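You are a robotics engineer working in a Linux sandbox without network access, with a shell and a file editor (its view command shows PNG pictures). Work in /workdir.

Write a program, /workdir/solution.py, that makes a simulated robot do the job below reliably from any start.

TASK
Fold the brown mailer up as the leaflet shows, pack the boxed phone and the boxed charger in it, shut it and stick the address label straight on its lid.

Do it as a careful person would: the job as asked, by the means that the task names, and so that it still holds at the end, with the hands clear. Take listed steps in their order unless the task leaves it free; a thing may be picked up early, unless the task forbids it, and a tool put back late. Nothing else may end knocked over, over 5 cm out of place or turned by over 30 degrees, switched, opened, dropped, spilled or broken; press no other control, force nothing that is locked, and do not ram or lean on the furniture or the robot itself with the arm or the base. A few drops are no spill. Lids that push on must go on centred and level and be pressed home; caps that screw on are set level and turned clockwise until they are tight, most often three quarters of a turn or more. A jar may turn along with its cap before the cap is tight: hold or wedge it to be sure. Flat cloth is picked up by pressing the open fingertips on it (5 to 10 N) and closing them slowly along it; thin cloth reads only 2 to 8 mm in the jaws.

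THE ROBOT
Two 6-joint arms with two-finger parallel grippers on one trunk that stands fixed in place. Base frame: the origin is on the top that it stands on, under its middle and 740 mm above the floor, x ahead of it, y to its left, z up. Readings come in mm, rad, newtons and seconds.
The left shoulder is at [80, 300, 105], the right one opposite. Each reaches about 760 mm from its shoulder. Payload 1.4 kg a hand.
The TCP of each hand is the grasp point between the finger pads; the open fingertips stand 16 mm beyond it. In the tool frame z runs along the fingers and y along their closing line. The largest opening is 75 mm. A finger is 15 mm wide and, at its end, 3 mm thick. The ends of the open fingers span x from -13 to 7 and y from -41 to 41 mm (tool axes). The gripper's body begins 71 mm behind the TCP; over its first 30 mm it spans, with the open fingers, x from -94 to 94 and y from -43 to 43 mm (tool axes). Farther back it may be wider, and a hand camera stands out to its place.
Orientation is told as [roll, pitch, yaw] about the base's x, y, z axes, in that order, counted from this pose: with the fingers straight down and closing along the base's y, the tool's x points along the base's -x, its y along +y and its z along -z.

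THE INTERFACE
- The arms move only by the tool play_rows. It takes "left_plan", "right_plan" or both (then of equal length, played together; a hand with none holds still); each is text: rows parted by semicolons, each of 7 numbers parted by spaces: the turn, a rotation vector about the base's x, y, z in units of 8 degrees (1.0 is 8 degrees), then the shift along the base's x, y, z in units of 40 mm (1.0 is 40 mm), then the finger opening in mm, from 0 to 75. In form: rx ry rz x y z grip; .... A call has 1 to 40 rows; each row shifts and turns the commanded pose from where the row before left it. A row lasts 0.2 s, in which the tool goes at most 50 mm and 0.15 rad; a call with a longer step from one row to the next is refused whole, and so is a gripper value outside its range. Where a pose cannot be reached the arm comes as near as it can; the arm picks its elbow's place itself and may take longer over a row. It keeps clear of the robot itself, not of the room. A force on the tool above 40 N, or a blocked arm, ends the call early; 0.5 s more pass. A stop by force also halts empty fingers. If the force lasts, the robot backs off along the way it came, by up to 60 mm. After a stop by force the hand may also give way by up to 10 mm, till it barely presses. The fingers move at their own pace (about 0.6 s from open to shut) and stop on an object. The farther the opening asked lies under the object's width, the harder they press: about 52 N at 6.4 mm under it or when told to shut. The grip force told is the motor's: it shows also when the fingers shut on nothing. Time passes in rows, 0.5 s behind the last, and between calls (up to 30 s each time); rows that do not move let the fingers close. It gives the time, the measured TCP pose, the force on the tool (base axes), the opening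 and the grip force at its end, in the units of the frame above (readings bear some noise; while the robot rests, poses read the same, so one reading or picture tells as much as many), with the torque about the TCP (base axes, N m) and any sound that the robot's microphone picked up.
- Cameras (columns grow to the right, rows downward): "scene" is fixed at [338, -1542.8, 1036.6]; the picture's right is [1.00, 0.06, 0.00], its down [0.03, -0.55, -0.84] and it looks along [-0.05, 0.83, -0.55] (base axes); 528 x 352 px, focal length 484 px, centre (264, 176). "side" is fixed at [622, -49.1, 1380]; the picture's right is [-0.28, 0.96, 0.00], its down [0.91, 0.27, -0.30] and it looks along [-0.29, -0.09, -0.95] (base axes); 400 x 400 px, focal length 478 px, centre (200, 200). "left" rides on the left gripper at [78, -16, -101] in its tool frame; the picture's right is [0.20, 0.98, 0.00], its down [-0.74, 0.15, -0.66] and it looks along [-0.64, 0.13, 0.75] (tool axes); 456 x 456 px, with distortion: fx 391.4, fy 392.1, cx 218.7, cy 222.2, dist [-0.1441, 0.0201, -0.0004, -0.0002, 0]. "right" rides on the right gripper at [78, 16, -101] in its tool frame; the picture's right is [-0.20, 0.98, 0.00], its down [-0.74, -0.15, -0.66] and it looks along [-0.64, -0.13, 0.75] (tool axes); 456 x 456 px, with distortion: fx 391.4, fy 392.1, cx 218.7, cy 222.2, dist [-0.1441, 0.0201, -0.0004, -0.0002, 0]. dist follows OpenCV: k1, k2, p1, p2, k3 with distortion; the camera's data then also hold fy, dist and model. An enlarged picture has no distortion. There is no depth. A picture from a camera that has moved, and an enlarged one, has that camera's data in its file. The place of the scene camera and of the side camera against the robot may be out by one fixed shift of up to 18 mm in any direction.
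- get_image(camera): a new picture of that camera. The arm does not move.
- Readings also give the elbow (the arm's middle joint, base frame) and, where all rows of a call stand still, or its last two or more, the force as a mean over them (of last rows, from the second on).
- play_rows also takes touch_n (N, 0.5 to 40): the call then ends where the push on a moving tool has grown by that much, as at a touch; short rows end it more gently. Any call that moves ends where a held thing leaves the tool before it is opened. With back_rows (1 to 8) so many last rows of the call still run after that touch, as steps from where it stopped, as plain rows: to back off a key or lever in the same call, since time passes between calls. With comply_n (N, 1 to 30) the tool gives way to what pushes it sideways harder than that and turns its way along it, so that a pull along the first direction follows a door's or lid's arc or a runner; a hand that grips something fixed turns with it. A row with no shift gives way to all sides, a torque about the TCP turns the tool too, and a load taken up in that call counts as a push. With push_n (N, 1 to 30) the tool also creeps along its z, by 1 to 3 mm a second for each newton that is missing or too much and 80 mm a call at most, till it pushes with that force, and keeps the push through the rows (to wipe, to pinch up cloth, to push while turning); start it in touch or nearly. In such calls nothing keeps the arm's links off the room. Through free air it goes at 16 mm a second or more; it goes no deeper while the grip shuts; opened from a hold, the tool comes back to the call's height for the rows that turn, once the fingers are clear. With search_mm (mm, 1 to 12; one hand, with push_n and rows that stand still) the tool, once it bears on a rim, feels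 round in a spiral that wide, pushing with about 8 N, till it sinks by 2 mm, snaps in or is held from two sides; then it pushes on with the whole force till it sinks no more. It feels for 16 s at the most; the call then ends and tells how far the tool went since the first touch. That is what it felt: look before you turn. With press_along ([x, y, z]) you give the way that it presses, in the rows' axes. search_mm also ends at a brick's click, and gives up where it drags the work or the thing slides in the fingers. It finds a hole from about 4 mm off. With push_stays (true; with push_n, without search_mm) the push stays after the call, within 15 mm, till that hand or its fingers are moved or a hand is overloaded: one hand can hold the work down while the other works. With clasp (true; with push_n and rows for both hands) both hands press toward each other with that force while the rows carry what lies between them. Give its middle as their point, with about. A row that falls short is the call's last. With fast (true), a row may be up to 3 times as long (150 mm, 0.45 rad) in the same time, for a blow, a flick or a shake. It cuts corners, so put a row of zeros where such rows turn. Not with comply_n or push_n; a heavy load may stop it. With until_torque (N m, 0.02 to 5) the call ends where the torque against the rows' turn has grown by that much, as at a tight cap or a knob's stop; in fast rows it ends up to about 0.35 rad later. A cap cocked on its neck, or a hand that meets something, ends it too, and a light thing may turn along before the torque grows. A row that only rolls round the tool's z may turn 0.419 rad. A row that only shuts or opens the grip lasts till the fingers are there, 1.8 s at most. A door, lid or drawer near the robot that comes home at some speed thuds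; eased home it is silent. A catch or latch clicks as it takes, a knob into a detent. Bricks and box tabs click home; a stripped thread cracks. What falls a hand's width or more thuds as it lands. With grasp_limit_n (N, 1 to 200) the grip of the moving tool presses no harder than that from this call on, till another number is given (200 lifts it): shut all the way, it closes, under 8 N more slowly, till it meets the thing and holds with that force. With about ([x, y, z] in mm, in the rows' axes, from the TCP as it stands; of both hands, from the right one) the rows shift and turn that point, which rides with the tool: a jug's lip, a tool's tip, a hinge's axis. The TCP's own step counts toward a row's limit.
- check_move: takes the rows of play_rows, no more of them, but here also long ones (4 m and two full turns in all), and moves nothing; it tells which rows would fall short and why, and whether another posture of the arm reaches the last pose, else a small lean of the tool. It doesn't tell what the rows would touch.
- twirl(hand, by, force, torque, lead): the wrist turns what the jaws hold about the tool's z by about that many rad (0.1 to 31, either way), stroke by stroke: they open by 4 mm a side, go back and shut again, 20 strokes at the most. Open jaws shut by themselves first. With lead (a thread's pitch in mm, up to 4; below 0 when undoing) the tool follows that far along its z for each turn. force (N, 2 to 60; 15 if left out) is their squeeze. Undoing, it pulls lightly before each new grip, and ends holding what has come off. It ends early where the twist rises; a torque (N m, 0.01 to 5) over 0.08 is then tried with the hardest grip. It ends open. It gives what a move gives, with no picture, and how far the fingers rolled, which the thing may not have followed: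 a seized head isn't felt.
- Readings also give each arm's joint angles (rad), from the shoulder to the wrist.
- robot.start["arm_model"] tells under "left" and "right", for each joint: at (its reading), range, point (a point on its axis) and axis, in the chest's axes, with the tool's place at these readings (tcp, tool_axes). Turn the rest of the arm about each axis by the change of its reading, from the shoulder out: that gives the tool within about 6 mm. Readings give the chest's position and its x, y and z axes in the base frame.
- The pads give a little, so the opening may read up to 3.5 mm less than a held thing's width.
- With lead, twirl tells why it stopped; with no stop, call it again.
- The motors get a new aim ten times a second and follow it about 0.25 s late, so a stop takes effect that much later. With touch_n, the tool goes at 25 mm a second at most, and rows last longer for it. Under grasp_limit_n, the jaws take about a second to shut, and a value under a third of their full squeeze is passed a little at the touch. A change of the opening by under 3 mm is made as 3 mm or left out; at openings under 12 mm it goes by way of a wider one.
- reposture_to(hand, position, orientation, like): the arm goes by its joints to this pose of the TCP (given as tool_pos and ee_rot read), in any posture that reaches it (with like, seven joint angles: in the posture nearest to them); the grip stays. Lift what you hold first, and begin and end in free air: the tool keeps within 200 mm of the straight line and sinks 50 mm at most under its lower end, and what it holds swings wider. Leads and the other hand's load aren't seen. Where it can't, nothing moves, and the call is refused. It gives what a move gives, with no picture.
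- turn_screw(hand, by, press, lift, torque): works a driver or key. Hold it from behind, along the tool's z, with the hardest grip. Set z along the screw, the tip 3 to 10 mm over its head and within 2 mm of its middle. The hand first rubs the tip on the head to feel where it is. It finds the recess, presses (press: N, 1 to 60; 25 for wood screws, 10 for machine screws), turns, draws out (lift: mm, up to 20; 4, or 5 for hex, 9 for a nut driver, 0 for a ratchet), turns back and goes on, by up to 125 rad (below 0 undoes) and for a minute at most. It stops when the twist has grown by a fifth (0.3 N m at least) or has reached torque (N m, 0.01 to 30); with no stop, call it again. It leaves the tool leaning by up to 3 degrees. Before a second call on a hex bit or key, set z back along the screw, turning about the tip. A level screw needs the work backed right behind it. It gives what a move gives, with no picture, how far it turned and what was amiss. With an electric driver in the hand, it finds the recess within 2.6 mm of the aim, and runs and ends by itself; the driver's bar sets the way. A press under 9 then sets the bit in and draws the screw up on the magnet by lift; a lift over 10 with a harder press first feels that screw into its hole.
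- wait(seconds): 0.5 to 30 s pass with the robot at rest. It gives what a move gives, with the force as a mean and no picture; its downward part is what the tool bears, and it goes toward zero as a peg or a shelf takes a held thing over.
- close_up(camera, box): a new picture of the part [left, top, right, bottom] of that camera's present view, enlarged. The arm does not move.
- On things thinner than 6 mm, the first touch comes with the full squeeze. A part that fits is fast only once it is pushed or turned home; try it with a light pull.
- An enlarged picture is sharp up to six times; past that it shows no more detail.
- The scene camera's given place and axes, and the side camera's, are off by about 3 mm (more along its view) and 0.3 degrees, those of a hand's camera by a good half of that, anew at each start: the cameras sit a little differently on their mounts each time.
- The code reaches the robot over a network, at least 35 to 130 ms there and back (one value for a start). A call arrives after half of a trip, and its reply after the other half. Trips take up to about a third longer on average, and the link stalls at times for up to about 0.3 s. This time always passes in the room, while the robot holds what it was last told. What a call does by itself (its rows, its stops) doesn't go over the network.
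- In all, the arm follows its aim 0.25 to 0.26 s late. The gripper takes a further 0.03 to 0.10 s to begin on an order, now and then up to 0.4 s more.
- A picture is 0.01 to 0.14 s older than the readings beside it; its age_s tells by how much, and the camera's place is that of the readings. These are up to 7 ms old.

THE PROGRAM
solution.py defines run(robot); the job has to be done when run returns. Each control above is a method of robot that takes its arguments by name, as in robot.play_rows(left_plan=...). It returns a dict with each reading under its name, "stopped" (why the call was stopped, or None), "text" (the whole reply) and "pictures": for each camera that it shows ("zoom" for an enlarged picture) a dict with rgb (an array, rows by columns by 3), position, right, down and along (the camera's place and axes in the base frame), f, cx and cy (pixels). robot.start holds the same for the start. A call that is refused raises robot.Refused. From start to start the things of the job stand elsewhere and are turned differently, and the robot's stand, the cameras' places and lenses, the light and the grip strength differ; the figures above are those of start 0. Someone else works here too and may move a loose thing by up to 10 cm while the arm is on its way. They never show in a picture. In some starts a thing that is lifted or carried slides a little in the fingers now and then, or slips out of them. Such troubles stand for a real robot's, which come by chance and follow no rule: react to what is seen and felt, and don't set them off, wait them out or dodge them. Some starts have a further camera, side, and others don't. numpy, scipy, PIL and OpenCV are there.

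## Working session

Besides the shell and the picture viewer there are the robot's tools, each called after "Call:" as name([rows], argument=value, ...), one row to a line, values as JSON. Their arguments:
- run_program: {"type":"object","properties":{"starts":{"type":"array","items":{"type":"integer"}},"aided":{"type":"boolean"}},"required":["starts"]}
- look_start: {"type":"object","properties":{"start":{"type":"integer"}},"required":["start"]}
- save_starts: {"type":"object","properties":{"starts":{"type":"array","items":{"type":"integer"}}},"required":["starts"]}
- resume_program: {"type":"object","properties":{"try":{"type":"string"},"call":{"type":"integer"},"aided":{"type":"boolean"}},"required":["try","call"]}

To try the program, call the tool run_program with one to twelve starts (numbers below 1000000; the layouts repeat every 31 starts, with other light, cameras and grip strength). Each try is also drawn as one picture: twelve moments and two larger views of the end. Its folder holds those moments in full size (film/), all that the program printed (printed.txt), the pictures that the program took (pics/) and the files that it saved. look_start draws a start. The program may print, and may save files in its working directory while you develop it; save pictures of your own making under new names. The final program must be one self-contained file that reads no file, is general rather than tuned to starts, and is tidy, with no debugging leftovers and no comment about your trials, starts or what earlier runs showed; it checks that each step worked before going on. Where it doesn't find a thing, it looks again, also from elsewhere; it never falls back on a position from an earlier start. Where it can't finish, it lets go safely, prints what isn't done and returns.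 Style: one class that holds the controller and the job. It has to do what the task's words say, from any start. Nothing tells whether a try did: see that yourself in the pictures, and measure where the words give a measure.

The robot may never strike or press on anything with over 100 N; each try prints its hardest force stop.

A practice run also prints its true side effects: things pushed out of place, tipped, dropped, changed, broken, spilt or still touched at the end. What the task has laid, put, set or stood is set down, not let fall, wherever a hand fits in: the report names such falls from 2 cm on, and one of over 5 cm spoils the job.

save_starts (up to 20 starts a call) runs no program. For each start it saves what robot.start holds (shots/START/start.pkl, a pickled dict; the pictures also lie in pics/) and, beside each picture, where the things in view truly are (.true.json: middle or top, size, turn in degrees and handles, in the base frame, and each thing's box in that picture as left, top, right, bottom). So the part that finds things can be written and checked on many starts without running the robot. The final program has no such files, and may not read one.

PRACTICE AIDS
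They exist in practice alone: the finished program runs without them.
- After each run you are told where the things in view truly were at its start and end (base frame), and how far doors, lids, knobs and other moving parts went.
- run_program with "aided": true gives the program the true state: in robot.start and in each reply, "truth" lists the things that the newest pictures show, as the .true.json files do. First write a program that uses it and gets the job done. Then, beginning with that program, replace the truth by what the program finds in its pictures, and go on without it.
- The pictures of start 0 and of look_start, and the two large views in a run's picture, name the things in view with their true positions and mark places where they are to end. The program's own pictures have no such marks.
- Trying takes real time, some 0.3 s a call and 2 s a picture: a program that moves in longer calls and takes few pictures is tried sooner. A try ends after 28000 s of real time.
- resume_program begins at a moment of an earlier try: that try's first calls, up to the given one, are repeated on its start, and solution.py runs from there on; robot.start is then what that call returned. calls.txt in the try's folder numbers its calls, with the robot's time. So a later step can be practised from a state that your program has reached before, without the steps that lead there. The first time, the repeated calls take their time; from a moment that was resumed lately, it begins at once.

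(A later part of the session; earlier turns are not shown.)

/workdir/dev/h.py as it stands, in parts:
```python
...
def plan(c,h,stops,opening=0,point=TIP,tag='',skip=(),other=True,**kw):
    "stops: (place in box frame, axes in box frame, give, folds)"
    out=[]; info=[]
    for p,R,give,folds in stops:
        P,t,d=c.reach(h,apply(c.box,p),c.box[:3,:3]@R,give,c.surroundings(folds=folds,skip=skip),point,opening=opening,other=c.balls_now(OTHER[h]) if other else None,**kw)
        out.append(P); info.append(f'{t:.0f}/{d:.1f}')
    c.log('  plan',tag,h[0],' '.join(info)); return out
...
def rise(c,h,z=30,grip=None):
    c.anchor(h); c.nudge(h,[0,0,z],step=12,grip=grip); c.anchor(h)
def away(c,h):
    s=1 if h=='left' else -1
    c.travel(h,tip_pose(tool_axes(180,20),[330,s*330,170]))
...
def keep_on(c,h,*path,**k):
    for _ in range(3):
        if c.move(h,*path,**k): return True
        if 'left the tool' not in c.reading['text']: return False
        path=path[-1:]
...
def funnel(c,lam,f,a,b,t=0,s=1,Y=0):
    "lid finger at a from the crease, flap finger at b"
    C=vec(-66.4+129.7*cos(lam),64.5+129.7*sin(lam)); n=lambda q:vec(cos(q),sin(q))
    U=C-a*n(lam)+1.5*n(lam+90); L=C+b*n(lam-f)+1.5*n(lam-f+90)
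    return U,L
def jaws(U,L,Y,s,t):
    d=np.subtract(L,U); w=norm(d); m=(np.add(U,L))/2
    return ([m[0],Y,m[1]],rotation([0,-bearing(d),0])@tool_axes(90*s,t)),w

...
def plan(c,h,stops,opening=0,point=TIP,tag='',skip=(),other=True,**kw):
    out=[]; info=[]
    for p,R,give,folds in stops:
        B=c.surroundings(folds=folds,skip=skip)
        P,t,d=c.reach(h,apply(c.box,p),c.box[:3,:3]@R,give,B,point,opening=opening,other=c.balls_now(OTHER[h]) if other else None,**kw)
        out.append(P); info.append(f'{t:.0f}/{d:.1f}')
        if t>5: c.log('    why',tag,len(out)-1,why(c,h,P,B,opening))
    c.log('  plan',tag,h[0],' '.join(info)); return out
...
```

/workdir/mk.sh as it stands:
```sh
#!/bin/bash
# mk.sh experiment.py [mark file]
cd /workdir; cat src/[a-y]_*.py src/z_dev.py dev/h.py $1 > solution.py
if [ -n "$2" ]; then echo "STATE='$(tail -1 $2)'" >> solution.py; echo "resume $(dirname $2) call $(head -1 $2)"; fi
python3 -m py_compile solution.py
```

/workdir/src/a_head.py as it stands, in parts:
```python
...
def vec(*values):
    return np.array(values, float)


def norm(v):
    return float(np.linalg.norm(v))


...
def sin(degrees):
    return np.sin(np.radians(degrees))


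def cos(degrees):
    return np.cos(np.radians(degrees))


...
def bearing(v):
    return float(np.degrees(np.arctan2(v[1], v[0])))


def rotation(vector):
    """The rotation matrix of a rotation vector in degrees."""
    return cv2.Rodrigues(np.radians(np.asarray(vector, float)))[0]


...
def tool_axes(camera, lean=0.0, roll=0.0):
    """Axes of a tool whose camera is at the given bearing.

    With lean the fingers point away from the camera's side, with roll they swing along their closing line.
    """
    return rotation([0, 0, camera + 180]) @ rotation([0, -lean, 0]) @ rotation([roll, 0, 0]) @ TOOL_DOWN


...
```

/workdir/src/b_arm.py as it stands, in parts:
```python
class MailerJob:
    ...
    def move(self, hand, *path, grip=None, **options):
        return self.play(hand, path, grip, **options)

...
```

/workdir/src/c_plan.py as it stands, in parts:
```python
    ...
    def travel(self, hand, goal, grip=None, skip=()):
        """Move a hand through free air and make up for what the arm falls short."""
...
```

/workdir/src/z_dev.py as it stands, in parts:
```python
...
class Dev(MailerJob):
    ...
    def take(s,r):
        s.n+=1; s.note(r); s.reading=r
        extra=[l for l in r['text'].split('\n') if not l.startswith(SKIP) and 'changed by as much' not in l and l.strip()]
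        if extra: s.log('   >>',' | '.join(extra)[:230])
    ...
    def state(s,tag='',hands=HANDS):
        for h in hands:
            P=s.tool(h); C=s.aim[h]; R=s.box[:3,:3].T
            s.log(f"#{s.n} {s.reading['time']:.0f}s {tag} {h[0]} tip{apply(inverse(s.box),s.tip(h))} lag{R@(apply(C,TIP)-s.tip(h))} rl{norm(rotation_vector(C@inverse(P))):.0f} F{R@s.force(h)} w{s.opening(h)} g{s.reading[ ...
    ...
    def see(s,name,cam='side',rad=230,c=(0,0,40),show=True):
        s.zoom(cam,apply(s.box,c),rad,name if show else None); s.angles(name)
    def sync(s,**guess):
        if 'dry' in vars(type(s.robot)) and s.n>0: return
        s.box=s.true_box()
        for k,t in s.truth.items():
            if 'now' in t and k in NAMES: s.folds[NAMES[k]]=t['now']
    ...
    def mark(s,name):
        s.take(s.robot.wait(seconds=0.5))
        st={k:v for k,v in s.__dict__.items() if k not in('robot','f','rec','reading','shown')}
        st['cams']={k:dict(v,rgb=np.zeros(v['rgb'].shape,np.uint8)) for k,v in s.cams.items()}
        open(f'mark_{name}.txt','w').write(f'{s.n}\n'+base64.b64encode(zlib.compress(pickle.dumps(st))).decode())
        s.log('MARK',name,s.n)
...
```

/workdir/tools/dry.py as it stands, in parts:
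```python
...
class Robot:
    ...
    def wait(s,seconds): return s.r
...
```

```bash
cd /workdir && cat dev/h.py
```

```text
def setup(c,k=13,edge=398):
    if k in OFF: c.joint_offset={'left':np.array(OFF[k][0]),'right':np.array(OFF[k][1])}
    c.anchor(*HANDS); c.sync(); c.edge=edge
    for n,m in(('feeder','label feeder'),('phone','boxed phone'),('charger','boxed charger')):
        if m in c.truth: t=c.truth[m]; c.things[n]=(flat_pose(*t['centre'][:2],t['yaw']),np.array(t['size']))
def up(P,z): return shift(0,0,z)@P
def plan(c,h,stops,opening=0,point=TIP,tag='',skip=(),other=True,**kw):
    "stops: (place in box frame, axes in box frame, give, folds)"
    out=[]; info=[]
    for p,R,give,folds in stops:
        P,t,d=c.reach(h,apply(c.box,p),c.box[:3,:3]@R,give,c.surroundings(folds=folds,skip=skip),point,opening=opening,other=c.balls_now(OTHER[h]) if other else None,**kw)
        out.append(P); info.append(f'{t:.0f}/{d:.1f}')
    c.log('  plan',tag,h[0],' '.join(info)); return out
def hold(c,h,p,R,force=20,grip=50,give=(10,15,30),other=False):
    P,=plan(c,h,[([*p,CARD+4],R,give,{})],grip,tag='hold',also=[(0,0,25)],other=other)
    c.travel(h,up(P,25),grip); c.move(h,P); c.move(h,rest=9,push_n=force,press_along=[0,0,-1],push_stays=True,tag='hold')
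def rise(c,h,z=30,grip=None):
    c.anchor(h); c.nudge(h,[0,0,z],step=12,grip=grip); c.anchor(h)
def away(c,h):
    s=1 if h=='left' else -1
    c.travel(h,tip_pose(tool_axes(180,20),[330,s*330,170]))
def grab_wall(c,h,Y,side,lean=10,depth=28):
    a=c.folds['front']
    P,=plan(c,h,[([66.4+(63-depth)*cos(a),Y,64.5-depth],tool_axes(90*side,lean),(0,20,0),{})],40,tag='grab',skip=['front'],also=[(0,0,45)])
    c.travel(h,up(P,45),40); c.move(h,P,step=10); c.move(h,grip=0,tag='grabbed')
def carry(c,h,boxes,lift=7,side=1,lean=10):
    G=inverse(c.box)@c.aim[h]; W=[]
    for B in boxes: W.append(up(B@G,lift))
    c.move(h,up(c.aim[h],lift),step=5); c.move(h,*W,step=10); c.move(h,boxes[-1]@G,step=4,tag='carried'); c.box=boxes[-1]
def carry2(c,h,goal,Y,side,lean,depth=28):
    a=c.folds['front']; G=tip_pose(tool_axes(90*side,lean),[66.4+(63-depth)*cos(a),Y,64.5-depth])
    c.log('  carry trouble',[round(c.trouble(h,between(c.box,goal,t)@G,c.surroundings(between(c.box,goal,t),skip=['front']),0,c.balls_now(OTHER[h]))) for t in(0,.5,1)])
    P=c.box@G; c.travel(h,up(P,45),40); c.move(h,P,step=10); c.move(h,grip=0)
    c.move(h,up(P,7),step=5); c.move(h,*[up(between(c.box,goal,t)@G,7) for t in(.25,.5,.75,1)],step=10); c.move(h,goal@G,step=4); c.box=goal
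    c.move(h,grip=30); rise(c,h,50)
def side_axes(s,phi,lean): return rotation([-s*phi,0,0])@tool_axes(0,lean)
def ear(c,h,s,f,last=145,phi=40,lean=20,show=True):
    n=('front ear' if f>0 else 'back ear',s); g=(10,15,20)
    at=lambda e,r=42,hh=38,off=4:apply(panel_pose(n,{**c.folds,n:e}),[f*(66.4+hh),s*(104.8+r),-off])
    R=side_axes(s,phi,lean)
    W=plan(c,h,[(at(0,60,70,30),R,g,{}),(at(0,off=28),R,g,{})]+[(at(e),R,g,{n:e}) for e in np.linspace(0,last,7)]+[(at(last-70,50,75),R,g,{n:85})],skip=[n],tag=short(n))
    c.travel(h,W[0],0); c.move(h,*W[1:9],step=8,tag='ear'); c.strain(h,W[8],most=15,within=2); c.state('ear',[h]); c.see('ear',rad=170,show=show)
    c.move(h,W[7],W[6],W[9],step=10); c.see('ear off',rad=170,show=False); c.sync()
def ear(c,h,s,f,last=150,lean=20,show=True,secs=0):
    n=('front ear' if f>0 else 'back ear',s); g=(10,15,20)
    at=lambda e,r=50,hh=16,off=4:apply(panel_pose(n,{**c.folds,n:e}),[f*(66.4+hh),s*(104.8+r),-off])
    R=lambda e:side_axes(s,np.interp(e,[60,130],[52,25]),lean)
    W=plan(c,h,[(at(min(0,c.folds[n]),60,60,30),R(0),g,{}),(at(min(0,c.folds[n]),off=25),R(0),g,{})]+[(at(e,hh=np.interp(e,[60,130],[16,24])),R(e),g,{n:e}) for e in np.linspace(0,last,7)]+[(at(last-70,50,75),R(130),g,{n:85})],skip=[n],tag=short(n))
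    c.travel(h,W[0],0); c.move(h,*W[1:9],step=8,tag='ear'); c.strain(h,W[8],most=15,within=2); c.state('ear',[h]); c.see('ear',rad=170,show=show)
    if secs: c.take(c.robot.wait(seconds=secs))
    c.move(h,W[7],W[6],W[9],step=10); c.see('ear off',rad=170,show=False); c.sync()
def things(c):
    for n,m in(('feeder','label feeder'),('phone','boxed phone'),('charger','boxed charger'),('label','address label')):
        if m in c.truth: t=c.truth[m]; c.things[n]=(flat_pose(*t['centre'][:2],t['yaw']),np.array([*t['size'][:2],78 if n=='label' else t['size'][2]]))

def local(c,h): return apply(inverse(c.box),c.tip(h))
def crease(c,h,f,Y,goal=153,secs=10):
    n='front' if f>0 else 'back'; g=(10,10,10); H=lambda r:tool_axes(90,0,-f*r)
    arc=lambda a,r:vec(f*(66.4+r*cos(a)),Y,r*sin(a))
    W=plan(c,h,[([f*125,Y,30],H(56),g,{})]+[(arc(a,44)-[f*8*sin(a),0,0],H(56),g,{}) for a in(65,85,100,115)]+[(arc(a,48)+3*vec(f*sin(a),0,-cos(a))-[f*10,0,0],H(45),g,{}) for a in(130,140)],skip=[n,'lid','flap',('wing',1),('wing',-1),(n+' ear',1),(n+' ear',-1)])
    c.travel(h,W[0],0); c.move(h,*W[1:],step=10,tag='in')
    for k in range(10):
        p=local(c,h); a=np.degrees(np.arctan2(p[2]-1.5,f*p[0]-66.4))
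        if a>goal or norm(c.force(h))>28: break
        c.nudge(h,c.box[:3,:3]@vec(-f*0.6,0,-0.8)*np.clip(1.3*(goal+1-a),2,8),step=4)
    c.state(f'polar {a:.0f}',[h]); c.take(c.robot.wait(seconds=secs)); c.see('held',show=False)
    c.move(h,*W[:0:-1],W[0],step=10); c.see('off',show=False)
def stand_lid(c,h,s,bend=22):
    g=(10,10,15); R=side_axes(s,78,-5); sk=['lid','back',('wing',s),('back ear',s),'flap']
    at=lambda b,l,off:apply(panel_pose('lid',{'back':b,'lid':l}),[-129.3-45,s*72,-off])
    b,l=c.folds['back'],c.folds['lid']
    W=plan(c,h,[(at(b,l,30)+[0,s*110,0],R,g,{}),(at(b,l,25),R,g,{}),(at(90,l,7),R,g,{'back':90}),(at(90,0,7),R,g,{'back':90,'lid':0}),(at(90,bend,7),R,g,{'back':90,'lid':bend})],skip=sk,tag='lid')
    c.travel(h,W[0],0); c.move(h,*W[1:],step=8); c.strain(h,W[-1],most=15,within=2); c.state('lid',[h]); c.see('lid',rad=200)
    c.move(h,W[3],W[2],W[0],step=10); c.see('lid off',show=False); c.sync()
def nudge_front(c,h,s):
    g=(10,15,20); R=side_axes(s,30,25)
    W=plan(c,h,[([105,s*75,75],R,g,{}),([100,s*75,45],R,g,{}),([66,s*75,45],R,g,{})],skip=['front',('front ear',s)],tag='nudge')
    c.travel(h,W[0],0); c.move(h,*W[1:],step=8,tag='nudge'); c.see('nudge',show=False); c.move(h,W[1],W[0],step=10); c.see('nudge off',show=False); c.sync()
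def side(c,h,s,X=-20,X2=None,lean=22,u=112):
    g=(0,12,0); sk=[(n,s) for n in('outer','rim','inner','front ear','back ear')]; X2=X if X2 is None else X2
    R=lambda phi:side_axes(s,phi,lean)
    arc=lambda a,r=103:[X+(X2-X)*min(1,a/50),s*(108.2+r*cos(a)-14*sin(a)*(a<60)),1.5+r*sin(a)]
    W=plan(c,h,[([X,s*265,25],R(54),g,{}),([X,s*260,-12],R(54),g,{}),([X,s*212,-12],R(54),g,{})]+[(arc(a),R(54),g,{}) for a in(10,30,50,70,88)],skip=sk,tag='side')
    c.travel(h,W[0],0); c.move(h,*W[1:],step=8,tag='raised'); c.see('raised',rad=170)
    if c.truth[('left' if s<0 else 'right')+' outer wall']['now']<40: return
    for U,L in(((84,94),(124,54)),((72,78),(u+3,44)),((69,62),(u,40)),((73,48),(u,35)),((82,37),(u,31)),((92,31),(u-1,30))):
        d=np.subtract(L,U); w=norm(d); phi=np.degrees(np.arctan2(-d[1],d[0]))
        P,=plan(c,h,[([X2,s*L[0],L[1]],R(phi),g,{})],w,point=(-3,-s*w/2,16),skip=sk,tag=f'phi {phi:.0f} w {w:.0f}')
        lag=apply(c.aim[h],TIP)-c.tip(h)
        if not c.move(h,shift(0.7*lag)@P,grip=[w],step=5): c.move(h,P,grip=[w],step=5)
        c.strain(h,P,most=18,within=2,tries=2); c.state('roll',[h]); c.see(f'roll{U[1]}',rad=150,show=U[1]<40)
    P,=plan(c,h,[([X2,s*105,30],R(0),g,{})],10,skip=sk)
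    c.mark('rolled')
    if not c.move(h,P,grip=0,step=5,rest=3,tag='squeeze'): c.move(h,P,grip=0,step=5,rest=3,tag='squeeze')
    c.see('squeeze',rad=150)
    c.move(h,grip=30); rise(c,h,60); c.see('off',rad=170)

def flatten(c,h,f,goal=158,secs=10,tag=''):
    "press a leaning wall down"
    for k in range(12):
        F=c.box[:3,:3].T@c.force(h); p=local(c,h)+0.3*F; a=np.degrees(np.arctan2(p[2]-1.5,f*p[0]-66.4))-3
        if a>goal or norm(F)>30: break
        c.nudge(h,c.box[:3,:3]@vec(-f*0.3,0,-0.95)*np.clip(1.1*(goal+1-a),2,7),step=4)
    c.state(f'{tag} est {a:.0f}',[h]); c.take(c.robot.wait(seconds=secs)); c.see('held',show=False)
def ear(c,h,s,f,last=150,lean=20,show=False,secs=10):
    n=('front ear' if f>0 else 'back ear',s); g=(10,15,20); w={n[0].split()[0]:90}; e0=min(0,c.folds[n])
    at=lambda e,r=50,hh=16,off=4:apply(panel_pose(n,{**w,n:e}),[f*(66.4+hh),s*(104.8+r),-off])
    R=lambda e:side_axes(s,np.interp(e,[60,130],[52,25]),lean)
    W=plan(c,h,[(at(e0,60,70,32),R(0),g,{}),(at(e0,off=28),R(0),g,{})]+[(at(e,hh=np.interp(e,[60,130],[16,24])),R(e),g,{n:e}) for e in np.linspace(e0,last,8)]+[(at(last-70,50,75),R(130),g,{n:85})],skip=[n],tag=short(n))
    c.travel(h,W[0],0); c.move(h,*W[1:10],step=8); c.strain(h,W[9],most=15,within=2); c.state('ear',[h]); c.see('ear',rad=170,show=show)
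    if secs: c.take(c.robot.wait(seconds=secs))
    c.move(h,W[8],W[7],W[10],step=10); c.see('ear off',rad=170,show=False); c.sync()

def overfold(c,h,f,Y,R,goal=160,secs=10):
    n='front' if f>0 else 'back'; g=(10,12,12); a0=c.folds[n]
    arc=lambda a,r,off=0:vec(f*(66.4+r*cos(a)+off*sin(a)),Y,1.5+r*sin(a)-off*cos(a))
    W=plan(c,h,[(arc(a0,50,35)+[0,0,10],R(a0),g,{})]+[(arc(a,48,-4),R(a),g,{}) for a in np.linspace(a0,140,6)],skip=[n,'lid','flap',('wing',1),('wing',-1),(n+' ear',1),(n+' ear',-1)],tag='over')
    c.travel(h,W[0],0); c.move(h,*W[1:],step=10)
    for k in range(12):
        F=c.box[:3,:3].T@c.force(h); p=local(c,h)+0.3*F; u=vec(f*p[0]-66.4,p[2]-1.5); a=bearing(u)
        if a>goal or norm(F)>28: break
        d=arc(min(goal+2,a+9),48)-p; d[1]=0
        c.nudge(h,c.box[:3,:3]@(d*1.3),step=4)
    c.state(f'est {a:.0f} k {k}',[h]); c.take(c.robot.wait(seconds=secs)); c.see('held',c=(0,0,60))
    c.move(h,*W[::-1],step=10); c.see('off',show=False); c.sync()

def bear(c,h,f,goal,secs=10,r=50):
    arc=lambda a:vec(f*(66.4+r*cos(a)),0,1.5+r*sin(a))
    for k in range(12):
        F=c.box[:3,:3].T@c.force(h); p=local(c,h)+0.3*F; u=vec(f*p[0]-66.4,p[2]-1.5); a=bearing(u)
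        if a>goal-1 or norm(F)>28: break
        d=arc(min(goal+1,a+8))-p; d[1]=0
        c.nudge(h,c.box[:3,:3]@(d*1.3),step=4)
    c.state(f'est {a:.0f} k {k}'); c.take(c.robot.wait(seconds=secs)); c.see('held',c=(0,0,60),show=False)
def overfold(c,h,f,Y,R,goal=160,secs=10):
    n='front' if f>0 else 'back'; g=(10,12,12); a0=c.folds[n]
    arc=lambda a,r,off=0:vec(f*(66.4+r*cos(a)+off*sin(a)),Y,1.5+r*sin(a)-off*cos(a))
    W=plan(c,h,[(arc(a0,50,35)+[0,0,10],R(a0),g,{})]+[(arc(a,50,-2),R(a),g,{}) for a in np.linspace(a0,135,6)],skip=[n,'lid','flap',('wing',1),('wing',-1),(n+' ear',1),(n+' ear',-1)],tag='over')
    c.travel(h,W[0],0); c.move(h,*W[1:],step=10); bear(c,h,f,goal,secs)
    c.move(h,*W[::-1],step=10); c.see('off',show=False); c.sync()

def keep_on(c,h,*path,**k):
    for _ in range(3):
        if c.move(h,*path,**k): return True
        if 'left the tool' not in c.reading['text']: return False
        path=path[-1:]
def side(c,h,s,X=-15,X2=15,lean=25,u=112):
    g=(0,12,0); sk=[(n,s) for n in('outer','rim','inner','front ear','back ear')]
    R=lambda phi:side_axes(s,phi,lean)
    arc=lambda a,r=103:[X+(X2-X)*min(1,a/50),s*(108.2+r*cos(a)-14*sin(a)*(a<60)),1.5+r*sin(a)]
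    W=plan(c,h,[([X,s*265,25],R(54),g,{}),([X,s*260,-12],R(54),g,{}),([X,s*212,-12],R(54),g,{})]+[(arc(a),R(54),g,{}) for a in(10,30,50,70,88)],skip=sk,tag='side')
    c.travel(h,W[0],0); c.move(h,*W[1:],step=8,tag='raised'); c.see('raised',rad=170,show=False)
    for U,L in(((84,94),(124,54)),((72,78),(u+3,44)),((69,62),(u,40)),((71,44),(u,33)),((78,27),(u,22)),((84,15),(u,14))):
        d=np.subtract(L,U); w=norm(d); phi=np.degrees(np.arctan2(-d[1],d[0]))
        P,t,_=c.reach(h,apply(c.box,[X2,s*L[0],L[1]]),c.box[:3,:3]@R(phi),g,c.surroundings(skip=sk),(-3,-s*w/2,16),opening=w,margin=0)
        keep_on(c,h,shift(0.7*(apply(c.aim[h],TIP)-c.tip(h)))@P,grip=[w],step=5)
        c.strain(h,P,most=15,within=3,tries=1); c.state('roll',[h]); c.see(f'roll{U[1]}',rad=150,show=False)
    at=lambda z:c.reach(h,apply(c.box,[X2,s*105.5,z]),c.box[:3,:3]@R(0),g,c.surroundings(skip=sk),opening=9,margin=0)[0]
    keep_on(c,h,at(16),grip=0,rest=4,step=4,grasp_limit_n=12,tag='squeeze'); c.see('squeeze',rad=150,show=False)
    keep_on(c,h,at(28),step=3,rest=3,tag='up'); c.see('up',rad=150,show=False)
    keep_on(c,h,at(28),rest=2,grasp_limit_n=4); keep_on(c,h,at(14),step=2,tag='down'); c.see('down',rad=150,show=False)
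    c.move(h,grip=30,grasp_limit_n=200); rise(c,h,75); c.see('off',rad=170); c.sync()

def side(c,h,s,X=-15,X2=15,lean=25,u=112):
    g=(0,12,0); sk=[(n,s) for n in('outer','rim','inner','front ear','back ear')]
    R=lambda phi:side_axes(s,phi,lean)
    arc=lambda a,r=103:[X+(X2-X)*min(1,a/50),s*(108.2+r*cos(a)-14*sin(a)*(a<60)),1.5+r*sin(a)]
    W=plan(c,h,[([X,s*265,25],R(54),g,{}),([X,s*260,-12],R(54),g,{}),([X,s*212,-12],R(54),g,{})]+[(arc(a),R(54),g,{}) for a in(10,30,50,70,88)],skip=sk,tag='side')
    c.travel(h,W[0],0); c.move(h,*W[1:],step=8,tag='raised'); c.see('raised',rad=170,show=False)
    for U,L in(((84,94),(124,54)),((72,78),(u+3,44)),((69,62),(u,40)),((71,44),(u,33)),((78,27),(u,22)),((84,15),(u,14))):
        d=np.subtract(L,U); w=norm(d); phi=np.degrees(np.arctan2(-d[1],d[0]))
        P,t,_=c.reach(h,apply(c.box,[X2,s*L[0],L[1]]),c.box[:3,:3]@R(phi),g,c.surroundings(skip=sk),(-3,-s*w/2,16),opening=w,margin=0)
        keep_on(c,h,shift(0.7*(apply(c.aim[h],TIP)-c.tip(h)))@P,grip=[w],step=5)
        c.strain(h,P,most=15,within=3,tries=1); c.state('roll',[h])
    at=lambda y,z:c.reach(h,apply(c.box,[X2,s*y,z]),c.box[:3,:3]@R(0),g,c.surroundings(skip=sk),opening=9,margin=0)[0]
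    keep_on(c,h,at(103,21),grip=[17],rest=2,step=3,tag='squeeze'); c.see('squeeze',rad=150,show=False)
    keep_on(c,h,at(105.5,29),grip=[8],step=3,rest=2,tag='up'); c.see('up',rad=150,show=False)
    keep_on(c,h,at(105.5,29),grip=16,rest=2); keep_on(c,h,at(105.5,38),step=4); keep_on(c,h,at(105.5,38),grip=0,rest=3,grasp_limit_n=4,tag='light'); keep_on(c,h,at(105.5,24),step=2,tag='down'); c.see('down',rad=150,show=False)
    c.move(h,grip=30,grasp_limit_n=200); rise(c,h,75); c.see('off',rad=170); c.sync()

def edge_axes(s,t,cam=-1):
    z=vec(cos(t),-s*sin(t),0); x=cam*vec(-sin(t),-s*cos(t),0)
    return np.c_[x,np.cross(z,x),z]
def fold_stop(c,n,folds,p,R,give):
    M=panel_pose(n,{**c.folds,**folds}); return (apply(M,p),M[:3,:3]@R,give,folds)
def flap(c,h,s,last=122,t=55,secs=10):
    l=c.folds['lid']; R=edge_axes(s,t); p=vec(-273,s*45,1.5); g=(0,0,0); sk=['flap','lid']; f0=c.folds['flap']
    st=[fold_stop(c,'flap',{'flap':f0},p-70*R[:,2],R,(0,15,0))]+[fold_stop(c,'flap',{'flap':f,'lid':l-12*f/last},p,R,(0,5,0)) for f in np.linspace(f0,last,8)]
    st+=[fold_stop(c,'flap',{'flap':70,'lid':l-6},p-d*R[:,2],R,(10,15,10) if d else g) for d in(0,62)]
    W=plan(c,h,st,20,skip=sk,tag='flap')
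    c.travel(h,W[0],36); c.move(h,W[1],step=10,tag='at'); c.move(h,grip=0); c.move(h,*W[2:9],step=8,tag='bent'); c.see('flap',c=(-60,0,130),rad=200)
    c.take(c.robot.wait(seconds=secs)); c.move(h,W[7],W[6],W[9],step=10); c.move(h,grip=30); c.move(h,W[10],step=10); c.see('flap off',c=(-60,0,130),rad=200,show=False); c.sync()
def wing(c,h,s,last=115,t=72,secs=5,deep=36):
    n=('wing',s); R=edge_axes(s,t); p=vec(-195,s*110,1.5); g=(0,8,0); sk=[n,'lid']; w0=c.folds.get(n,0)
    st=[fold_stop(c,n,{n:w0},p-70*R[:,2],R,g)]+[fold_stop(c,n,{n:w},p,R,g) for w in np.linspace(w0,last,7)]
    st+=[fold_stop(c,n,{n:62},p-d*R[:,2],R,g) for d in(0,70)]
    W=plan(c,h,st,20,skip=sk,tag='wing')
    c.travel(h,W[0],36); c.move(h,W[1],step=10,tag='at'); c.move(h,grip=3); c.move(h,*W[2:8],step=8,tag='bent'); c.see('wing',c=(-60,0,130),rad=200)
    c.take(c.robot.wait(seconds=secs)); c.move(h,W[6],W[5],W[8],step=10); c.move(h,grip=30); c.move(h,W[9],step=10); c.see('wing off',c=(-60,0,130),rad=200,show=False); c.sync()
    R=edge_axes(s,80); at=lambda Y,w:fold_stop(c,'lid',{},[-195,s*Y,w/2-5],R,g)
    W=plan(c,h,[at(165,46),at(96.4-deep,46),at(96.4-deep,12)],46,skip=sk,tag='nip')
    c.travel(h,W[0],46); c.move(h,W[1],step=8,tag='in'); c.see('in',c=(-60,0,130),rad=200)
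    keep_on(c,h,W[2],grip=[12],step=3,rest=2,tag='nip'); c.see('nip',c=(-60,0,130),rad=200)
    c.move(h,W[1],grip=[60],step=5); c.move(h,W[0],step=10); c.see('nip off',c=(-60,0,130),rad=200); c.sync()
def wing(c,h,s,last=108,t=85,secs=0,deep=36,nip=12,secs2=3):
    n=('wing',s); R=edge_axes(s,t); p=vec(-188,s*116,1.5); g=(0,6,0); sk=[n,'lid']; w0=c.folds.get(n,0)
    st=[fold_stop(c,n,{n:w0},p-60*R[:,2],R,g)]+[fold_stop(c,n,{n:w},p,R,g) for w in np.linspace(w0,last,7)]
    st+=[fold_stop(c,n,{n:55},p-d*R[:,2],R,g) for d in(0,55)]
    W=plan(c,h,st,20,skip=sk,tag='wing')
    c.travel(h,W[0],36); c.move(h,W[1],step=10,tag='at'); c.move(h,grip=3); c.move(h,*W[2:8],step=8,tag='bent'); c.see('wing',c=(-60,0,130),rad=200)
    if secs: c.take(c.robot.wait(seconds=secs))
    c.move(h,W[6],W[5],W[8],step=10); c.move(h,grip=30); c.move(h,W[9],step=10); c.see('wing off',c=(-60,0,130),rad=200,show=False); c.sync()
    R=edge_axes(s,80); at=lambda Y,w:fold_stop(c,'lid',{},[-195,s*Y,w/2-5],R,g)
    W=plan(c,h,[at(160,46),at(96.4-deep,46),at(96.4-deep,nip),at(96.4-deep,75),at(150,75)],46,skip=sk,tag='nip')
    c.travel(h,W[0],46); c.move(h,W[1],step=8,tag='in')
    keep_on(c,h,W[2],grip=[nip],step=3,rest=2,tag='nip'); c.see('nip',c=(-60,0,130),rad=200,show=False)
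    if secs2: c.take(c.robot.wait(seconds=secs2))
    c.move(h,W[3],grip=[75],step=5); c.see('open',c=(-60,0,130),rad=200,show=False); c.move(h,W[4],step=10); c.see('nip off',c=(-60,0,130),rad=200); c.sync()
def wing(c,h,s,last=98,t=85,secs=0,deep=36,nip=12,secs2=3):
    n=('wing',s); R=edge_axes(s,t); p=vec(-188,s*116,1.5); g=(0,6,0); sk=[n,'lid']; w0=c.folds.get(n,0)
    Y=rotation([s*12,0,0])
    st=[fold_stop(c,n,{n:w0},p-50*R[:,2]+[0,0,6],Y@R,(8,10,0))]+[fold_stop(c,n,{n:w0},p,Y@R,g)]+[fold_stop(c,n,{n:w},p,R,g) for w in np.linspace(w0,last,7)[1:]]
    st+=[fold_stop(c,n,{n:55},p-d*R[:,2],R,g) for d in(0,50)]
    W=plan(c,h,st,20,skip=sk,tag='wing')
    c.travel(h,W[0],40); c.move(h,W[1],step=10,tag='at'); c.move(h,grip=3); c.move(h,*W[2:8],step=8,tag='bent'); c.see('wing',c=(-60,0,130),rad=200)
    if secs: c.take(c.robot.wait(seconds=secs))
    c.move(h,W[6],W[5],W[8],step=10); c.move(h,grip=30); c.move(h,W[9],step=10); c.see('wing off',c=(-60,0,130),rad=200,show=False); c.sync()
    R=edge_axes(s,80); at=lambda y,w,k=1:fold_stop(c,'lid',{},[-195,s*y,w/2-6],rotation([s*12*k,0,0])@R,(6,8,0))
    W=plan(c,h,[at(150,33),at(96.4-deep,33,.5),at(96.4-deep,nip,0),at(96.4-deep,75,.5),at(120,75),at(150,75,1.5)],46,skip=sk,tag='nip')
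    c.travel(h,W[0],33); c.move(h,W[1],step=8,tag='in'); c.see('in',c=(-60,0,130),rad=200,show=False)
    keep_on(c,h,W[2],grip=[nip],step=3,rest=2,tag='nip'); c.see('nip',c=(-60,0,130),rad=200,show=False)
    if secs2: c.take(c.robot.wait(seconds=secs2))
    c.move(h,W[3],grip=[75],step=5); c.see('open',c=(-60,0,130),rad=200,show=False); c.move(h,*W[4:],step=10); c.see('nip off',c=(-60,0,130),rad=200); c.sync()
    away(c,h)

def pack(c,name,z0,h='right',cam=90):
    frame,size=c.things[name]; y=yaw_of(frame)+(90 if size[1]>size[0] else 0); sh=c.arms[h]['point'][0]
    y=y+180*(cos(y-bearing(frame[:3,3]-sh))>0); w=min(size[:2]); zt=max(4,size[2]-15)
    P=tip_pose(tool_axes(y,0),frame[:3,3]+[12*cos(y),12*sin(y),zt])
    A,t,d=c.reach(h,apply(P,TIP)+[0,0,40],P[:3,:3],(10,15,0),c.surroundings(),opening=75); c.log(name,size,y,'pick',t,d,c.solve(h,P)[1])
    c.travel(h,A,75); c.move(h,up(P,20),P,step=8); c.anchor(h); c.strain(h,P,most=8,within=1.5,tries=1,); c.move(h,grip=w-4,rest=2,tag='grip')
    F0=c.force(h); c.move(h,A,step=8,tag='lift'); c.log('weight',c.force(h)-F0); del c.things[name]
    W=plan(c,h,[([12,20*sin(cam),z0+zt+z],tool_axes(cam,0),g,{}) for z,g in((95,(12,15,0)),(45,(5,8,0)),(3,(0,0,0)))],w)
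    A2,t,d=c.reach(h,apply(A,TIP)+[0,0,70],P[:3,:3],(10,20,0),c.surroundings(),opening=75); c.move(h,A2)
    c.travel(h,W[0]); c.move(h,*W[1:],step=8,tag='down'); c.move(h,rest=3,push_n=3,tag='set'); c.move(h,grip=min(75,w+12)); c.anchor(h); c.move(h,W[1],W[0],step=12); c.see(name,show=False)
    c.log(np.array(apply(inverse(c.box),c.truth['boxed '+name]['centre'])),c.truth['boxed '+name]['yaw']-yaw_of(c.box))
def funnel(c,lam,f,a,b,t=0,s=1,Y=0):
    "lid finger at a from the crease, flap finger at b"
    C=vec(-66.4+129.7*cos(lam),64.5+129.7*sin(lam)); n=lambda q:vec(cos(q),sin(q))
    U=C-a*n(lam)+1.5*n(lam+90); L=C+b*n(lam-f)+1.5*n(lam-f+90)
    return U,L
def jaws(U,L,Y,s,t):
    d=np.subtract(L,U); w=norm(d); m=(np.add(U,L))/2
    return ([m[0],Y,m[1]],rotation([0,-bearing(d),0])@tool_axes(90*s,t)),w

def shut(c,h,s,t=20,Y=0,stop=True):
    sk=['lid','flap',('wing',1),('wing',-1)]; o=OTHER[h]; l0=90-c.folds['lid']; n=lambda q:vec(cos(q),sin(q)); g=(4,20,4)
    C=lambda lam:vec(-66.4,64.5)+129.7*n(lam)
    def straddle(U,lam,q=0): return (*jaws(U,U+75*n(q),Y,s,t)[0],g,{'lid':90-lam})
    st=[straddle(C(l0)+[-14,50],l0),straddle(C(l0)+[-14,-20],l0)]+[straddle(C(a)+[-4,-22],a) for a in np.linspace(l0,80,3)]+[straddle(funnel(c,a,70,25,0)[0],a,q) for a,q in((65,0),(52,3),(42,6))]
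    W=plan(c,h,st,75,skip=sk,tag='pull')
    c.travel(h,W[0],75); c.move(h,*W[1:5],step=8,tag='80'); c.see('80',c=(0,0,80),rad=170,show=False); c.move(h,*W[5:],step=8,tag='42'); c.see('42',c=(0,0,80),rad=170); c.sync()
    if stop:
        R=rotation([0,-24,0])@side_axes(-s,0,0)@np.eye(3); R=rotation([0,-24,0])@tool_axes(-90*s,45)
        W=plan(c,o,[([-100,Y,50],R,(8,12,8),{}),([-70,Y,38],R,(8,12,8),{})],skip=['back'],tag='stop')
        c.travel(o,W[0],0); c.move(o,W[1],step=5,tag='stop'); c.see('stop',c=(0,0,80),rad=170,show=False); c.sync()
    for lam,f,a,b in((40,72,25,42),(34,90,30,42),(28,112,35,42),(19,112,35,32)):
        (p,R),w=jaws(*funnel(c,lam,f,a,b),Y,s,t); P,=plan(c,h,[(p,R,g,{'lid':90-lam,'flap':f})],w,skip=sk)
        keep_on(c,h,P,grip=[w],step=4); c.strain(h,P,most=12,within=2,tries=1); c.state(f'{lam} {f}',[h]); c.see(f'f{lam}',c=(0,0,80),rad=150,show=lam<30)
    U=funnel(c,17,0,35,0)[0]; U2=vec(32,66); U3=vec(32,58)
    W=plan(c,h,[(*jaws(U,U+42*n(-10),Y,s,t)[0],g,{}),(*jaws(U,U+75*n(0),Y,s,t)[0],g,{}),(*jaws(U2,U2+75*n(0),Y,s,t)[0],g,{})],60,skip=sk+['front'])
    keep_on(c,h,W[0],step=4); keep_on(c,h,W[1],grip=[75],step=4); keep_on(c,h,W[2],step=4,tag='home'); c.see('home',c=(0,0,80),rad=150,show=False)
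    c.move(h,rest=6,push_n=10,press_along=[0,0,-1],tag='press'); c.see('pressed',c=(0,0,80),rad=150,show=False); c.take(c.robot.wait(seconds=10))
    rise(c,h,70); c.see('free',c=(0,0,80),rad=150,show=False)
    if stop: c.anchor(o); c.nudge(o,c.box[:3,:3]@vec(-30,0,40))
    away(c,h); away(c,o); c.see('shut',c=(0,0,60),rad=150); c.see('shut','scene',c=(0,0,60),rad=150); c.sync()

def why(c,h,P,blocks,opening):
    q,room=c.solve(h,P); b=c.balls(h,P,q,opening); g=gaps(b,blocks); i=4+g[4:].argmin()
    k=int(np.argmin([gaps(b[i:i+1],(blocks[0][k:k+1],blocks[1][k:k+1]))[0] for k in range(len(blocks[0]))]))
    o=c.balls_now(OTHER[h]); ap=(np.linalg.norm(b[:,None,:3]-o[:,:3],axis=2)-b[:,3:]-o[:,3])
    return f'room {room:.0f} q{np.degrees(q).round()} ball {i} at {apply(inverse(c.box),b[i,:3])} gap {g[i]:.0f} block at {apply(inverse(c.box),blocks[0][k][:3,3])} apart {ap.min():.0f}'
def plan(c,h,stops,opening=0,point=TIP,tag='',skip=(),other=True,**kw):
    out=[]; info=[]
    for p,R,give,folds in stops:
        B=c.surroundings(folds=folds,skip=skip)
        P,t,d=c.reach(h,apply(c.box,p),c.box[:3,:3]@R,give,B,point,opening=opening,other=c.balls_now(OTHER[h]) if other else None,**kw)
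        out.append(P); info.append(f'{t:.0f}/{d:.1f}')
        if t>5: c.log('    why',tag,len(out)-1,why(c,h,P,B,opening))
    c.log('  plan',tag,h[0],' '.join(info)); return out
def shut(c,h,s,t=20,Y=0,a=32,b=38,F=116):
    sk=['lid','flap',('wing',1),('wing',-1)]; n=lambda q:vec(cos(q),sin(q)); l0=90-c.folds['lid']; g=(0,12,0)
    def at(lam,off=4,a=a):
        p=vec(-66.4,64.5)+(129.7-a)*n(lam)+off*n(lam+90)
        return ([p[0],Y,p[1]],rotation([0,np.interp(lam,[38,111],[-38,-48]),0])@tool_axes(90*s,t),(6,15,10) if lam>45 else g,{'lid':90-lam})
    W=plan(c,h,[at(l0,25,-30),at(l0,18)]+[at(l,np.interp(l,[38,80],[1.5,4])) for l in np.linspace(l0,38,6)],0,skip=['lid'],tag='pull')
    c.travel(h,W[0],0); c.move(h,*W[1:],step=8,tag='38'); c.see('38',c=(0,0,80),rad=150,show=False)
    def go(U,L,tag,show=False,fix=True):
        (p,R),w=jaws(U,L,Y,s,t); P,=plan(c,h,[(p,R,g,{})],w,skip=sk+['front'])
        keep_on(c,h,P,grip=[w],step=4)
        c.state(tag,[h]); c.see(tag,c=(0,0,80),rad=150,show=show)
    U,L=funnel(c,38,c.folds['flap'],a,b); w=norm(L-U)
    go(U,U+w*n(38),'open'); go(U,U+w*n(15),'rock'); go(U,L,'touch',True)
    for lam,f in((35,92),(30,F),(24,F)): go(*funnel(c,lam,f,a,b),f'f{lam}',lam==24)
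    U,L=funnel(c,20,F,a,b); go(U,L,'f20'); w=norm(L-U)
    go(U,U+w*n(25),'let'); U=funnel(c,10,F,a,b)[0]; go(U,U+w*n(15),'10'); U=funnel(c,0,F,a,b)[0]; go(U,U+w*n(8),'0')
    c.move(h,rest=6,push_n=10,press_along=[0,0,-1],tag='press'); c.see('pressed',c=(0,0,80),rad=150,show=False); c.take(c.robot.wait(seconds=10))
    rise(c,h,70); c.see('free',c=(0,0,80),rad=150,show=False)
    away(c,h); c.see('shut',c=(0,0,60),rad=150); c.see('shut','scene',c=(0,0,60),rad=130); c.sync()
```

```bash
cd /workdir && cat runs/051_start13/log.txt | sed 's/be-=90?* fe-=90?* //; s/be+=90?* fe+=90?* //; s/[ior][+-]=[0-9]*?* //g' | cut -c1-220; ls runs/051_start13; cat dev/x8.py; cat dev/x9.py
```

```text
  T#419 s [249.  -9.   2.] 137 0 back=90 front=90? w-=98 lid=-21 w+=87 flap=70
  plan pull r 0/0.6 0/0.0 0/0.0 0/0.0 0/0.0 0/0.0 0/0.0 0/0.0
#421 746s 38 r tip[  8.5  -0.5 125.8] lag[1.1 0.5 0. ] rl1 F[-2.7 -3.1  2. ] w0.0 g43.0
  T#422 38 [248.  -9.   2.] 137 0 back=91 front=90 w-=98 lid=51 w+=88 flap=70
  plan  r 0/0.0
#423 748s open r tip[ 32.8  -0.  142.5] lag[0.2 0.  1.5] rl1 F[-1.3  0.2 -1.5] w58.8 g0.1
  T#424 open [224.  11.   2.] 133 0 back=91 front=90 w-=98 lid=43 w+=88 flap=70
  plan  r 0/0.0
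#425 750s rock r tip[ 40.9  -1.2 135.3] lag[-2.7  1.2 -1.8] rl2 F[-0.4  3.8 -0.9] w58.9 g0.6
  T#426 rock [224.  11.   2.] 133 0 back=91 front=90 w-=98 lid=53 w+=88 flap=70
  plan  r 0/0.0
#427 752s touch r tip[ 41.2  -3.3 126.9] lag[-2.   3.3 -1.3] rl1 F[-2.2  3.7 -1.1] w58.8 g0.1
  T#428 touch [224.  11.   2.] 132 0 back=91 front=90 w-=98 lid=60 w+=88 flap=70
  plan  r 0/0.0
#429 753s f35 r tip[ 40.5  -2.8 115.8] lag[-3.2  2.8 -1. ] rl2 F[-1.5  2.7 -0.5] w52.8 g0.1
  T#430 f35 [224.  11.   2.] 132 0 back=91 front=90 w-=98 lid=68 w+=88 flap=70
  plan  r 0/0.0
#431 755s f30 r tip[ 35.9  -1.4 105.3] lag[-2.1  1.4 -2.2] rl1 F[-2.6  1.6  0.9] w39.6 g0.0
  T#432 f30 [225.  11.   2.] 132 0 back=91 front=90 w-=98 lid=74 w+=89 flap=70
  plan  r 0/0.0
#433 756s f24 r tip[38.4 -1.  93.1] lag[-1.1  1.  -0.6] rl1 F[-2.6  2.1  0.5] w39.6 g0.0
  T#434 f24 [225.  11.   2.] 132 0 back=91 front=90 w-=98 lid=83 w+=89 flap=70
  plan  r 0/0.1
#435 757s f20 r tip[38.2 -2.2 89.2] lag[ 0.8  2.2 -4.1] rl1 F[-1.8  3.1  2.6] w39.5 g0.0
  T#436 f20 [225.  11.   2.] 132 0 back=91 front=91 w-=98 lid=85 w+=89 flap=61
  plan  r 0/0.0
#437 762s let r tip[ 42.1   0.6 106.3] lag[ 0.9 -0.6  1.5] rl0 F[-0.1 -3.7  1.5] w39.7 g0.0
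  T#438 let [225.  11.   2.] 132 0 back=91 front=91 w-=98 lid=63 w+=88 flap=61
  plan  r 0/0.0
#439 763s 10 r tip[49.9  0.4 89.5] lag[-1.  -0.4 -1.4] rl1 F[-0.6  3.3  1.4] w39.7 g0.1
  T#440 10 [225.  11.   2.] 132 0 back=91 front=91 w-=98 lid=75 w+=89 flap=61
  plan  r 0/0.0
#441 765s 0 r tip[52.1  0.6 74.3] lag[-1.  -0.6 -5.5] rl1 F[-0.6 -0.  12.1] w39.6 g0.1
  T#442 0 [225.  11.   2.] 132 0 back=91 front=91 w-=98 lid=86 w+=89 flap=59
#443 767s press r tip[51.7  0.4 74. ] lag[-0.6 -0.4 -5.2] rl1 F[-0.8  1.3 11.4] w39.6 g0.0
  T#444 pressed [225.  11.   2.] 132 0 back=91 front=91 w-=98 lid=86 w+=89 flap=59
  T#447 free [225.  11.   2.] 132 0 back=91 front=91 w-=98 lid=55 w+=88 flap=58
  T#449 shut [225.  11.   2.] 132 0 back=91 front=91 w-=98 lid=48 w+=88 flap=58
  T#450 shut [225.  11.   2.] 132 0 back=91 front=91 w-=98 lid=48 w+=88 flap=58
MARK shut 451
calls.txt
film
film.png
log.txt
mark_shut.txt
pics
printed.txt
rec.pkl
solution.py
v_01_touch.png
v_02_f24.png
v_03_shut.png
v_04_shut.png
def exp(c):
    c.see('s',show=False); c.sync(); shut(c,'right',1); c.mark('shut')
def exp(c):
    setup(c); things(c)
    R=tool_axes(110,15); P=c.box@tip_pose(R,[-20,0,7])
    c.travel('left',up(P,25),60); c.move('left',P)
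    c.move('left',rest=5,push_n=8); c.nudge('left',[60,0,0],step=4,rest=2,push_n=8,tag='drag'); rise(c,'left',25)
    c.see('drag',show=False); c.sync()
    hold(c,'left',(-40,55),tool_axes(110,15),20,0)
    Y=-45; g=(10,10,10); h='right'
    arc=lambda a,r:vec(66.4+r*cos(a),Y,r*sin(a))
    H=tool_axes(180,-35,45)
    W=plan(c,h,[([160,Y,30],H,g,{}),([150,Y,-15],H,g,{}),([116,Y,-15],H,g,{})]+[(arc(a,48)+[-14*sin(a),0,0],tool_axes(180,-35+a*0.3,45-a*0.1),g,{}) for a in (0,20,40,60,80,100,120)]+[(arc(a,48)+3*vec(sin(a),0,-cos(a))-[16,0,0],tool_axes(180,5,30),g,{}) for a in(135,145)],point=(6,0,16),skip=['front',('front ear',1),('front ear',-1)])
    c.travel(h,W[0],0); c.move(h,*W[1:],step=8,tag='145'); c.see('145',show=False)
    flatten(c,h,1)
    rise(c,h,30); c.nudge(h,[70,0,40],step=10); rise(c,'left',60); c.see('off'); c.sync(); away(c,h)
    carry2(c,'left',flat_pose(328,101,100),30,1,10); c.see('S2',show=False); c.sync(); c.mark('S2')
    back(c)
def back(c):
    h='right'
    hold(c,'left',(28,10),tool_axes(90,10,-12),20,0)
    g=(10,10,10); H=tool_axes(90,0,56); Y=-82
    arc=lambda a,r,Y=Y:vec(-66.4-r*cos(a),Y,r*sin(a))
    lid=lambda a,r:vec(-126+10*(a>80)-r*cos(a),Y+25,22*min(1,a/100)+r*sin(a))
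    sk=['back','lid','flap',('wing',1),('wing',-1),('back ear',1),('back ear',-1)]
    W=plan(c,h,[([-345,Y+25,25],H,g,{}),([-340,Y+25,-18],H,g,{}),([-292,Y+25,-18],H,g,{})]+[(lid(a,r),H,g,{}) for a,r in((10,160),(30,148),(50,130),(64,112),(90,98),(120,92))],skip=sk)
    c.travel(h,W[0],0); c.move(h,*W[1:],step=10,tag='lid'); c.see('lid',c=(-100,0,60),rad=200); c.take(c.robot.wait(seconds=3))
    W=plan(c,h,[(lid(60,95),H,g,{}),([-175,Y,30],H,g,{}),([-155,Y,-10],H,g,{}),([-110,Y,-10],H,g,{})]+[(arc(a,44,np.interp(a,[25,100],[Y,-35]))+[10*sin(a),0,0],H,g,{}) for a in(25,45,65,85,100,115)]+[(arc(a,48,-35)+3*vec(-sin(a),0,-cos(a))+[12,0,0],tool_axes(90,0,45),g,{}) for a in(132,)],skip=sk)
    c.move(h,*W[:3],step=10,tag='down'); c.see('down',c=(-100,0,60),rad=200)
    if not c.move(h,W[3],step=6,tag='under'): return
    c.see('under',c=(-100,0,60),rad=200,show=False)
    c.move(h,*W[4:],step=8,tag='130'); c.see('130',c=(-50,0,100),rad=200); c.mark('130')
    c.anchor(h); c.nudge(h,[0,0,-16],step=6,tag='bear'); c.see('bear',show=False)
    c.anchor('left'); c.nudge('left',[0,0,20],step=10); c.nudge('left',c.box[:3,:3]@vec(25,0,55),step=10); c.nudge('left',c.box[:3,:3]@vec(120,0,30),step=15); c.state('free',[h]); c.see('free')
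    flatten(c,h,-1)
    c.anchor(h); c.nudge(h,c.box[:3,:3]@vec(-25,0,22),step=6); c.nudge(h,c.box[:3,:3]@vec(-80,0,0),step=10); c.see('off'); c.sync(); c.mark('back')
```

View /workdir/view/a.png

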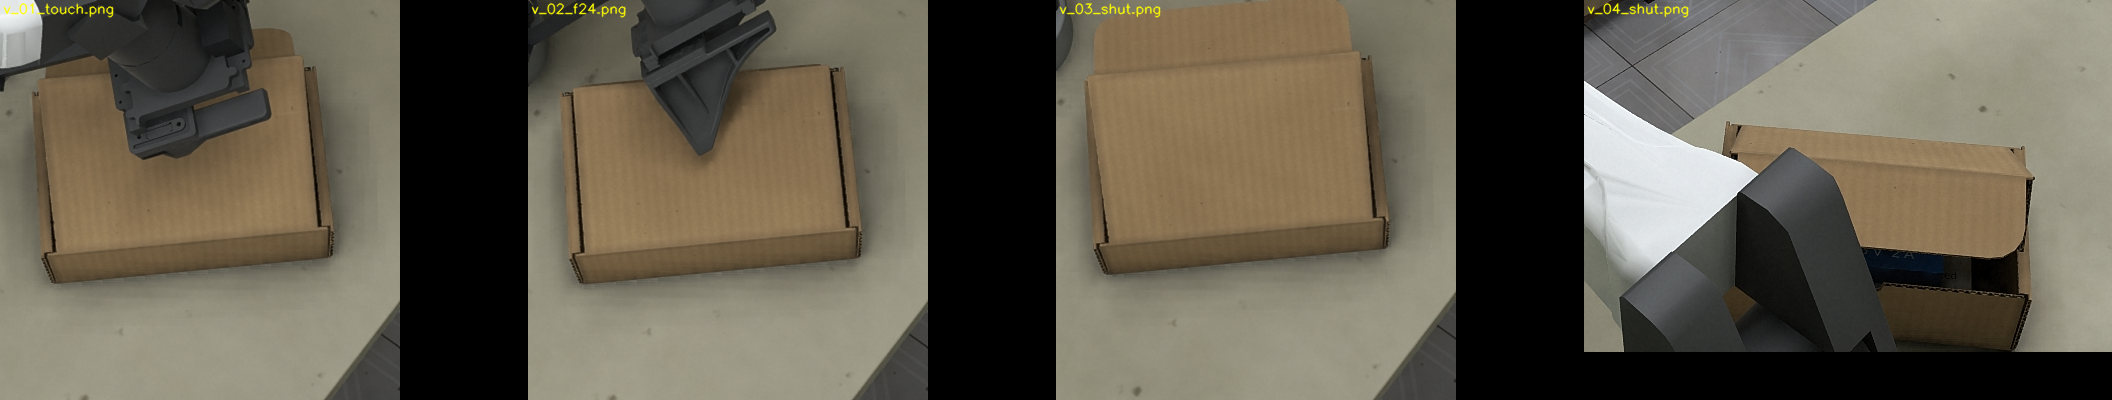

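```bash
cd /workdir && cat >> dev/h.py <<'EOF'

def lid_down(c,h,s,t=20,Y=0,last=10,secs=6):
    n=lambda q:vec(cos(q),sin(q)); l0=90-c.folds['lid']
    def at(lam,off=4,a=32):
        p=vec(-66.4,64.5)+(129.7-a)*n(lam)+off*n(lam+90)
        return ([p[0],Y,p[1]],rotation([0,np.interp(lam,[10,111],[-15,-48]),0])@tool_axes(90*s,t),(6,15,10),{'lid':90-lam})
    W=plan(c,h,[at(l0,25,-30),at(l0,18)]+[at(l,np.interp(l,[38,80],[1.5,4])) for l in np.linspace(l0,last,8)]+[at(50,25)],0,skip=['lid'],tag='pull')
    c.travel(h,W[0],0); c.move(h,*W[1:-1],step=8,tag='down'); c.see('down',c=(0,0,80),rad=150,show=False); c.take(c.robot.wait(seconds=secs))
    c.move(h,W[-3],W[-4],W[-1],step=8); c.see('rest',c=(0,0,80),rad=150,show=False); c.sync()
def shut(c,h,s,t=20,Y=0,a=32,b=36,F=116):
    sk=['lid','flap',('wing',1),('wing',-1)]; n=lambda q:vec(cos(q),sin(q)); l0=90-c.folds['lid']; g=(0,12,0); f0=c.folds['flap']
    def P(U,L):
        (p,R),w=jaws(U,L,Y,s,t); return plan(c,h,[(p,R,g,{})],w,skip=sk+['front'])[0],w
    def go(U,L,tag,show=False,step=3):
        M,w=P(U,L); keep_on(c,h,M,grip=[w],step=step)
        c.state(tag,[h]); c.see(tag,c=(0,0,80),rad=150,show=show)
    U,L=funnel(c,l0,f0,a,b); d=bearing(L-U)+8; U=U+20*n(l0+90)
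    M,w=P(U,U+72*n(d)); c.travel(h,M,72)
    l1=l0-6; U,L=funnel(c,l1,f0,a,b); go(U,U+72*n(d-6),'on',step=5)
    U,L=funnel(c,36,f0,a,b); go(U,L,'touch',True)
    for lam,f in((35,92),(32,F),(24,F),(19,F)): go(*funnel(c,lam,f,a,b),f'f{lam}',lam==19)
    U,L=funnel(c,17,F,a,b); w=norm(L-U)
    go(U,U+w*n(-15),'let'); U=funnel(c,10,F,a,b)[0]; go(U,U+w*n(10),'10'); U=funnel(c,0,F,a,b)[0]; go(U,U+w*n(10),'0')
    c.move(h,rest=6,push_n=8,press_along=[0,0,-1],tag='press'); c.see('pressed',c=(0,0,80),rad=150,show=False); c.take(c.robot.wait(seconds=10))
    rise(c,h,70); c.see('free',c=(0,0,80),rad=150,show=False)
    away(c,h); c.see('shut',c=(0,0,60),rad=150); c.see('shut','scene',c=(0,0,60),rad=130); c.sync()
EOF
cat > dev/x8.py <<'EOF'
def exp(c):
    c.see('s',show=False); c.sync(); lid_down(c,'right',1); c.mark('creased'); shut(c,'right',1); c.mark('shut')
EOF
./mk.sh dev/x8.py runs/048_start13/mark_packed.txt
```

```text
resume runs/048_start13 call 418
```

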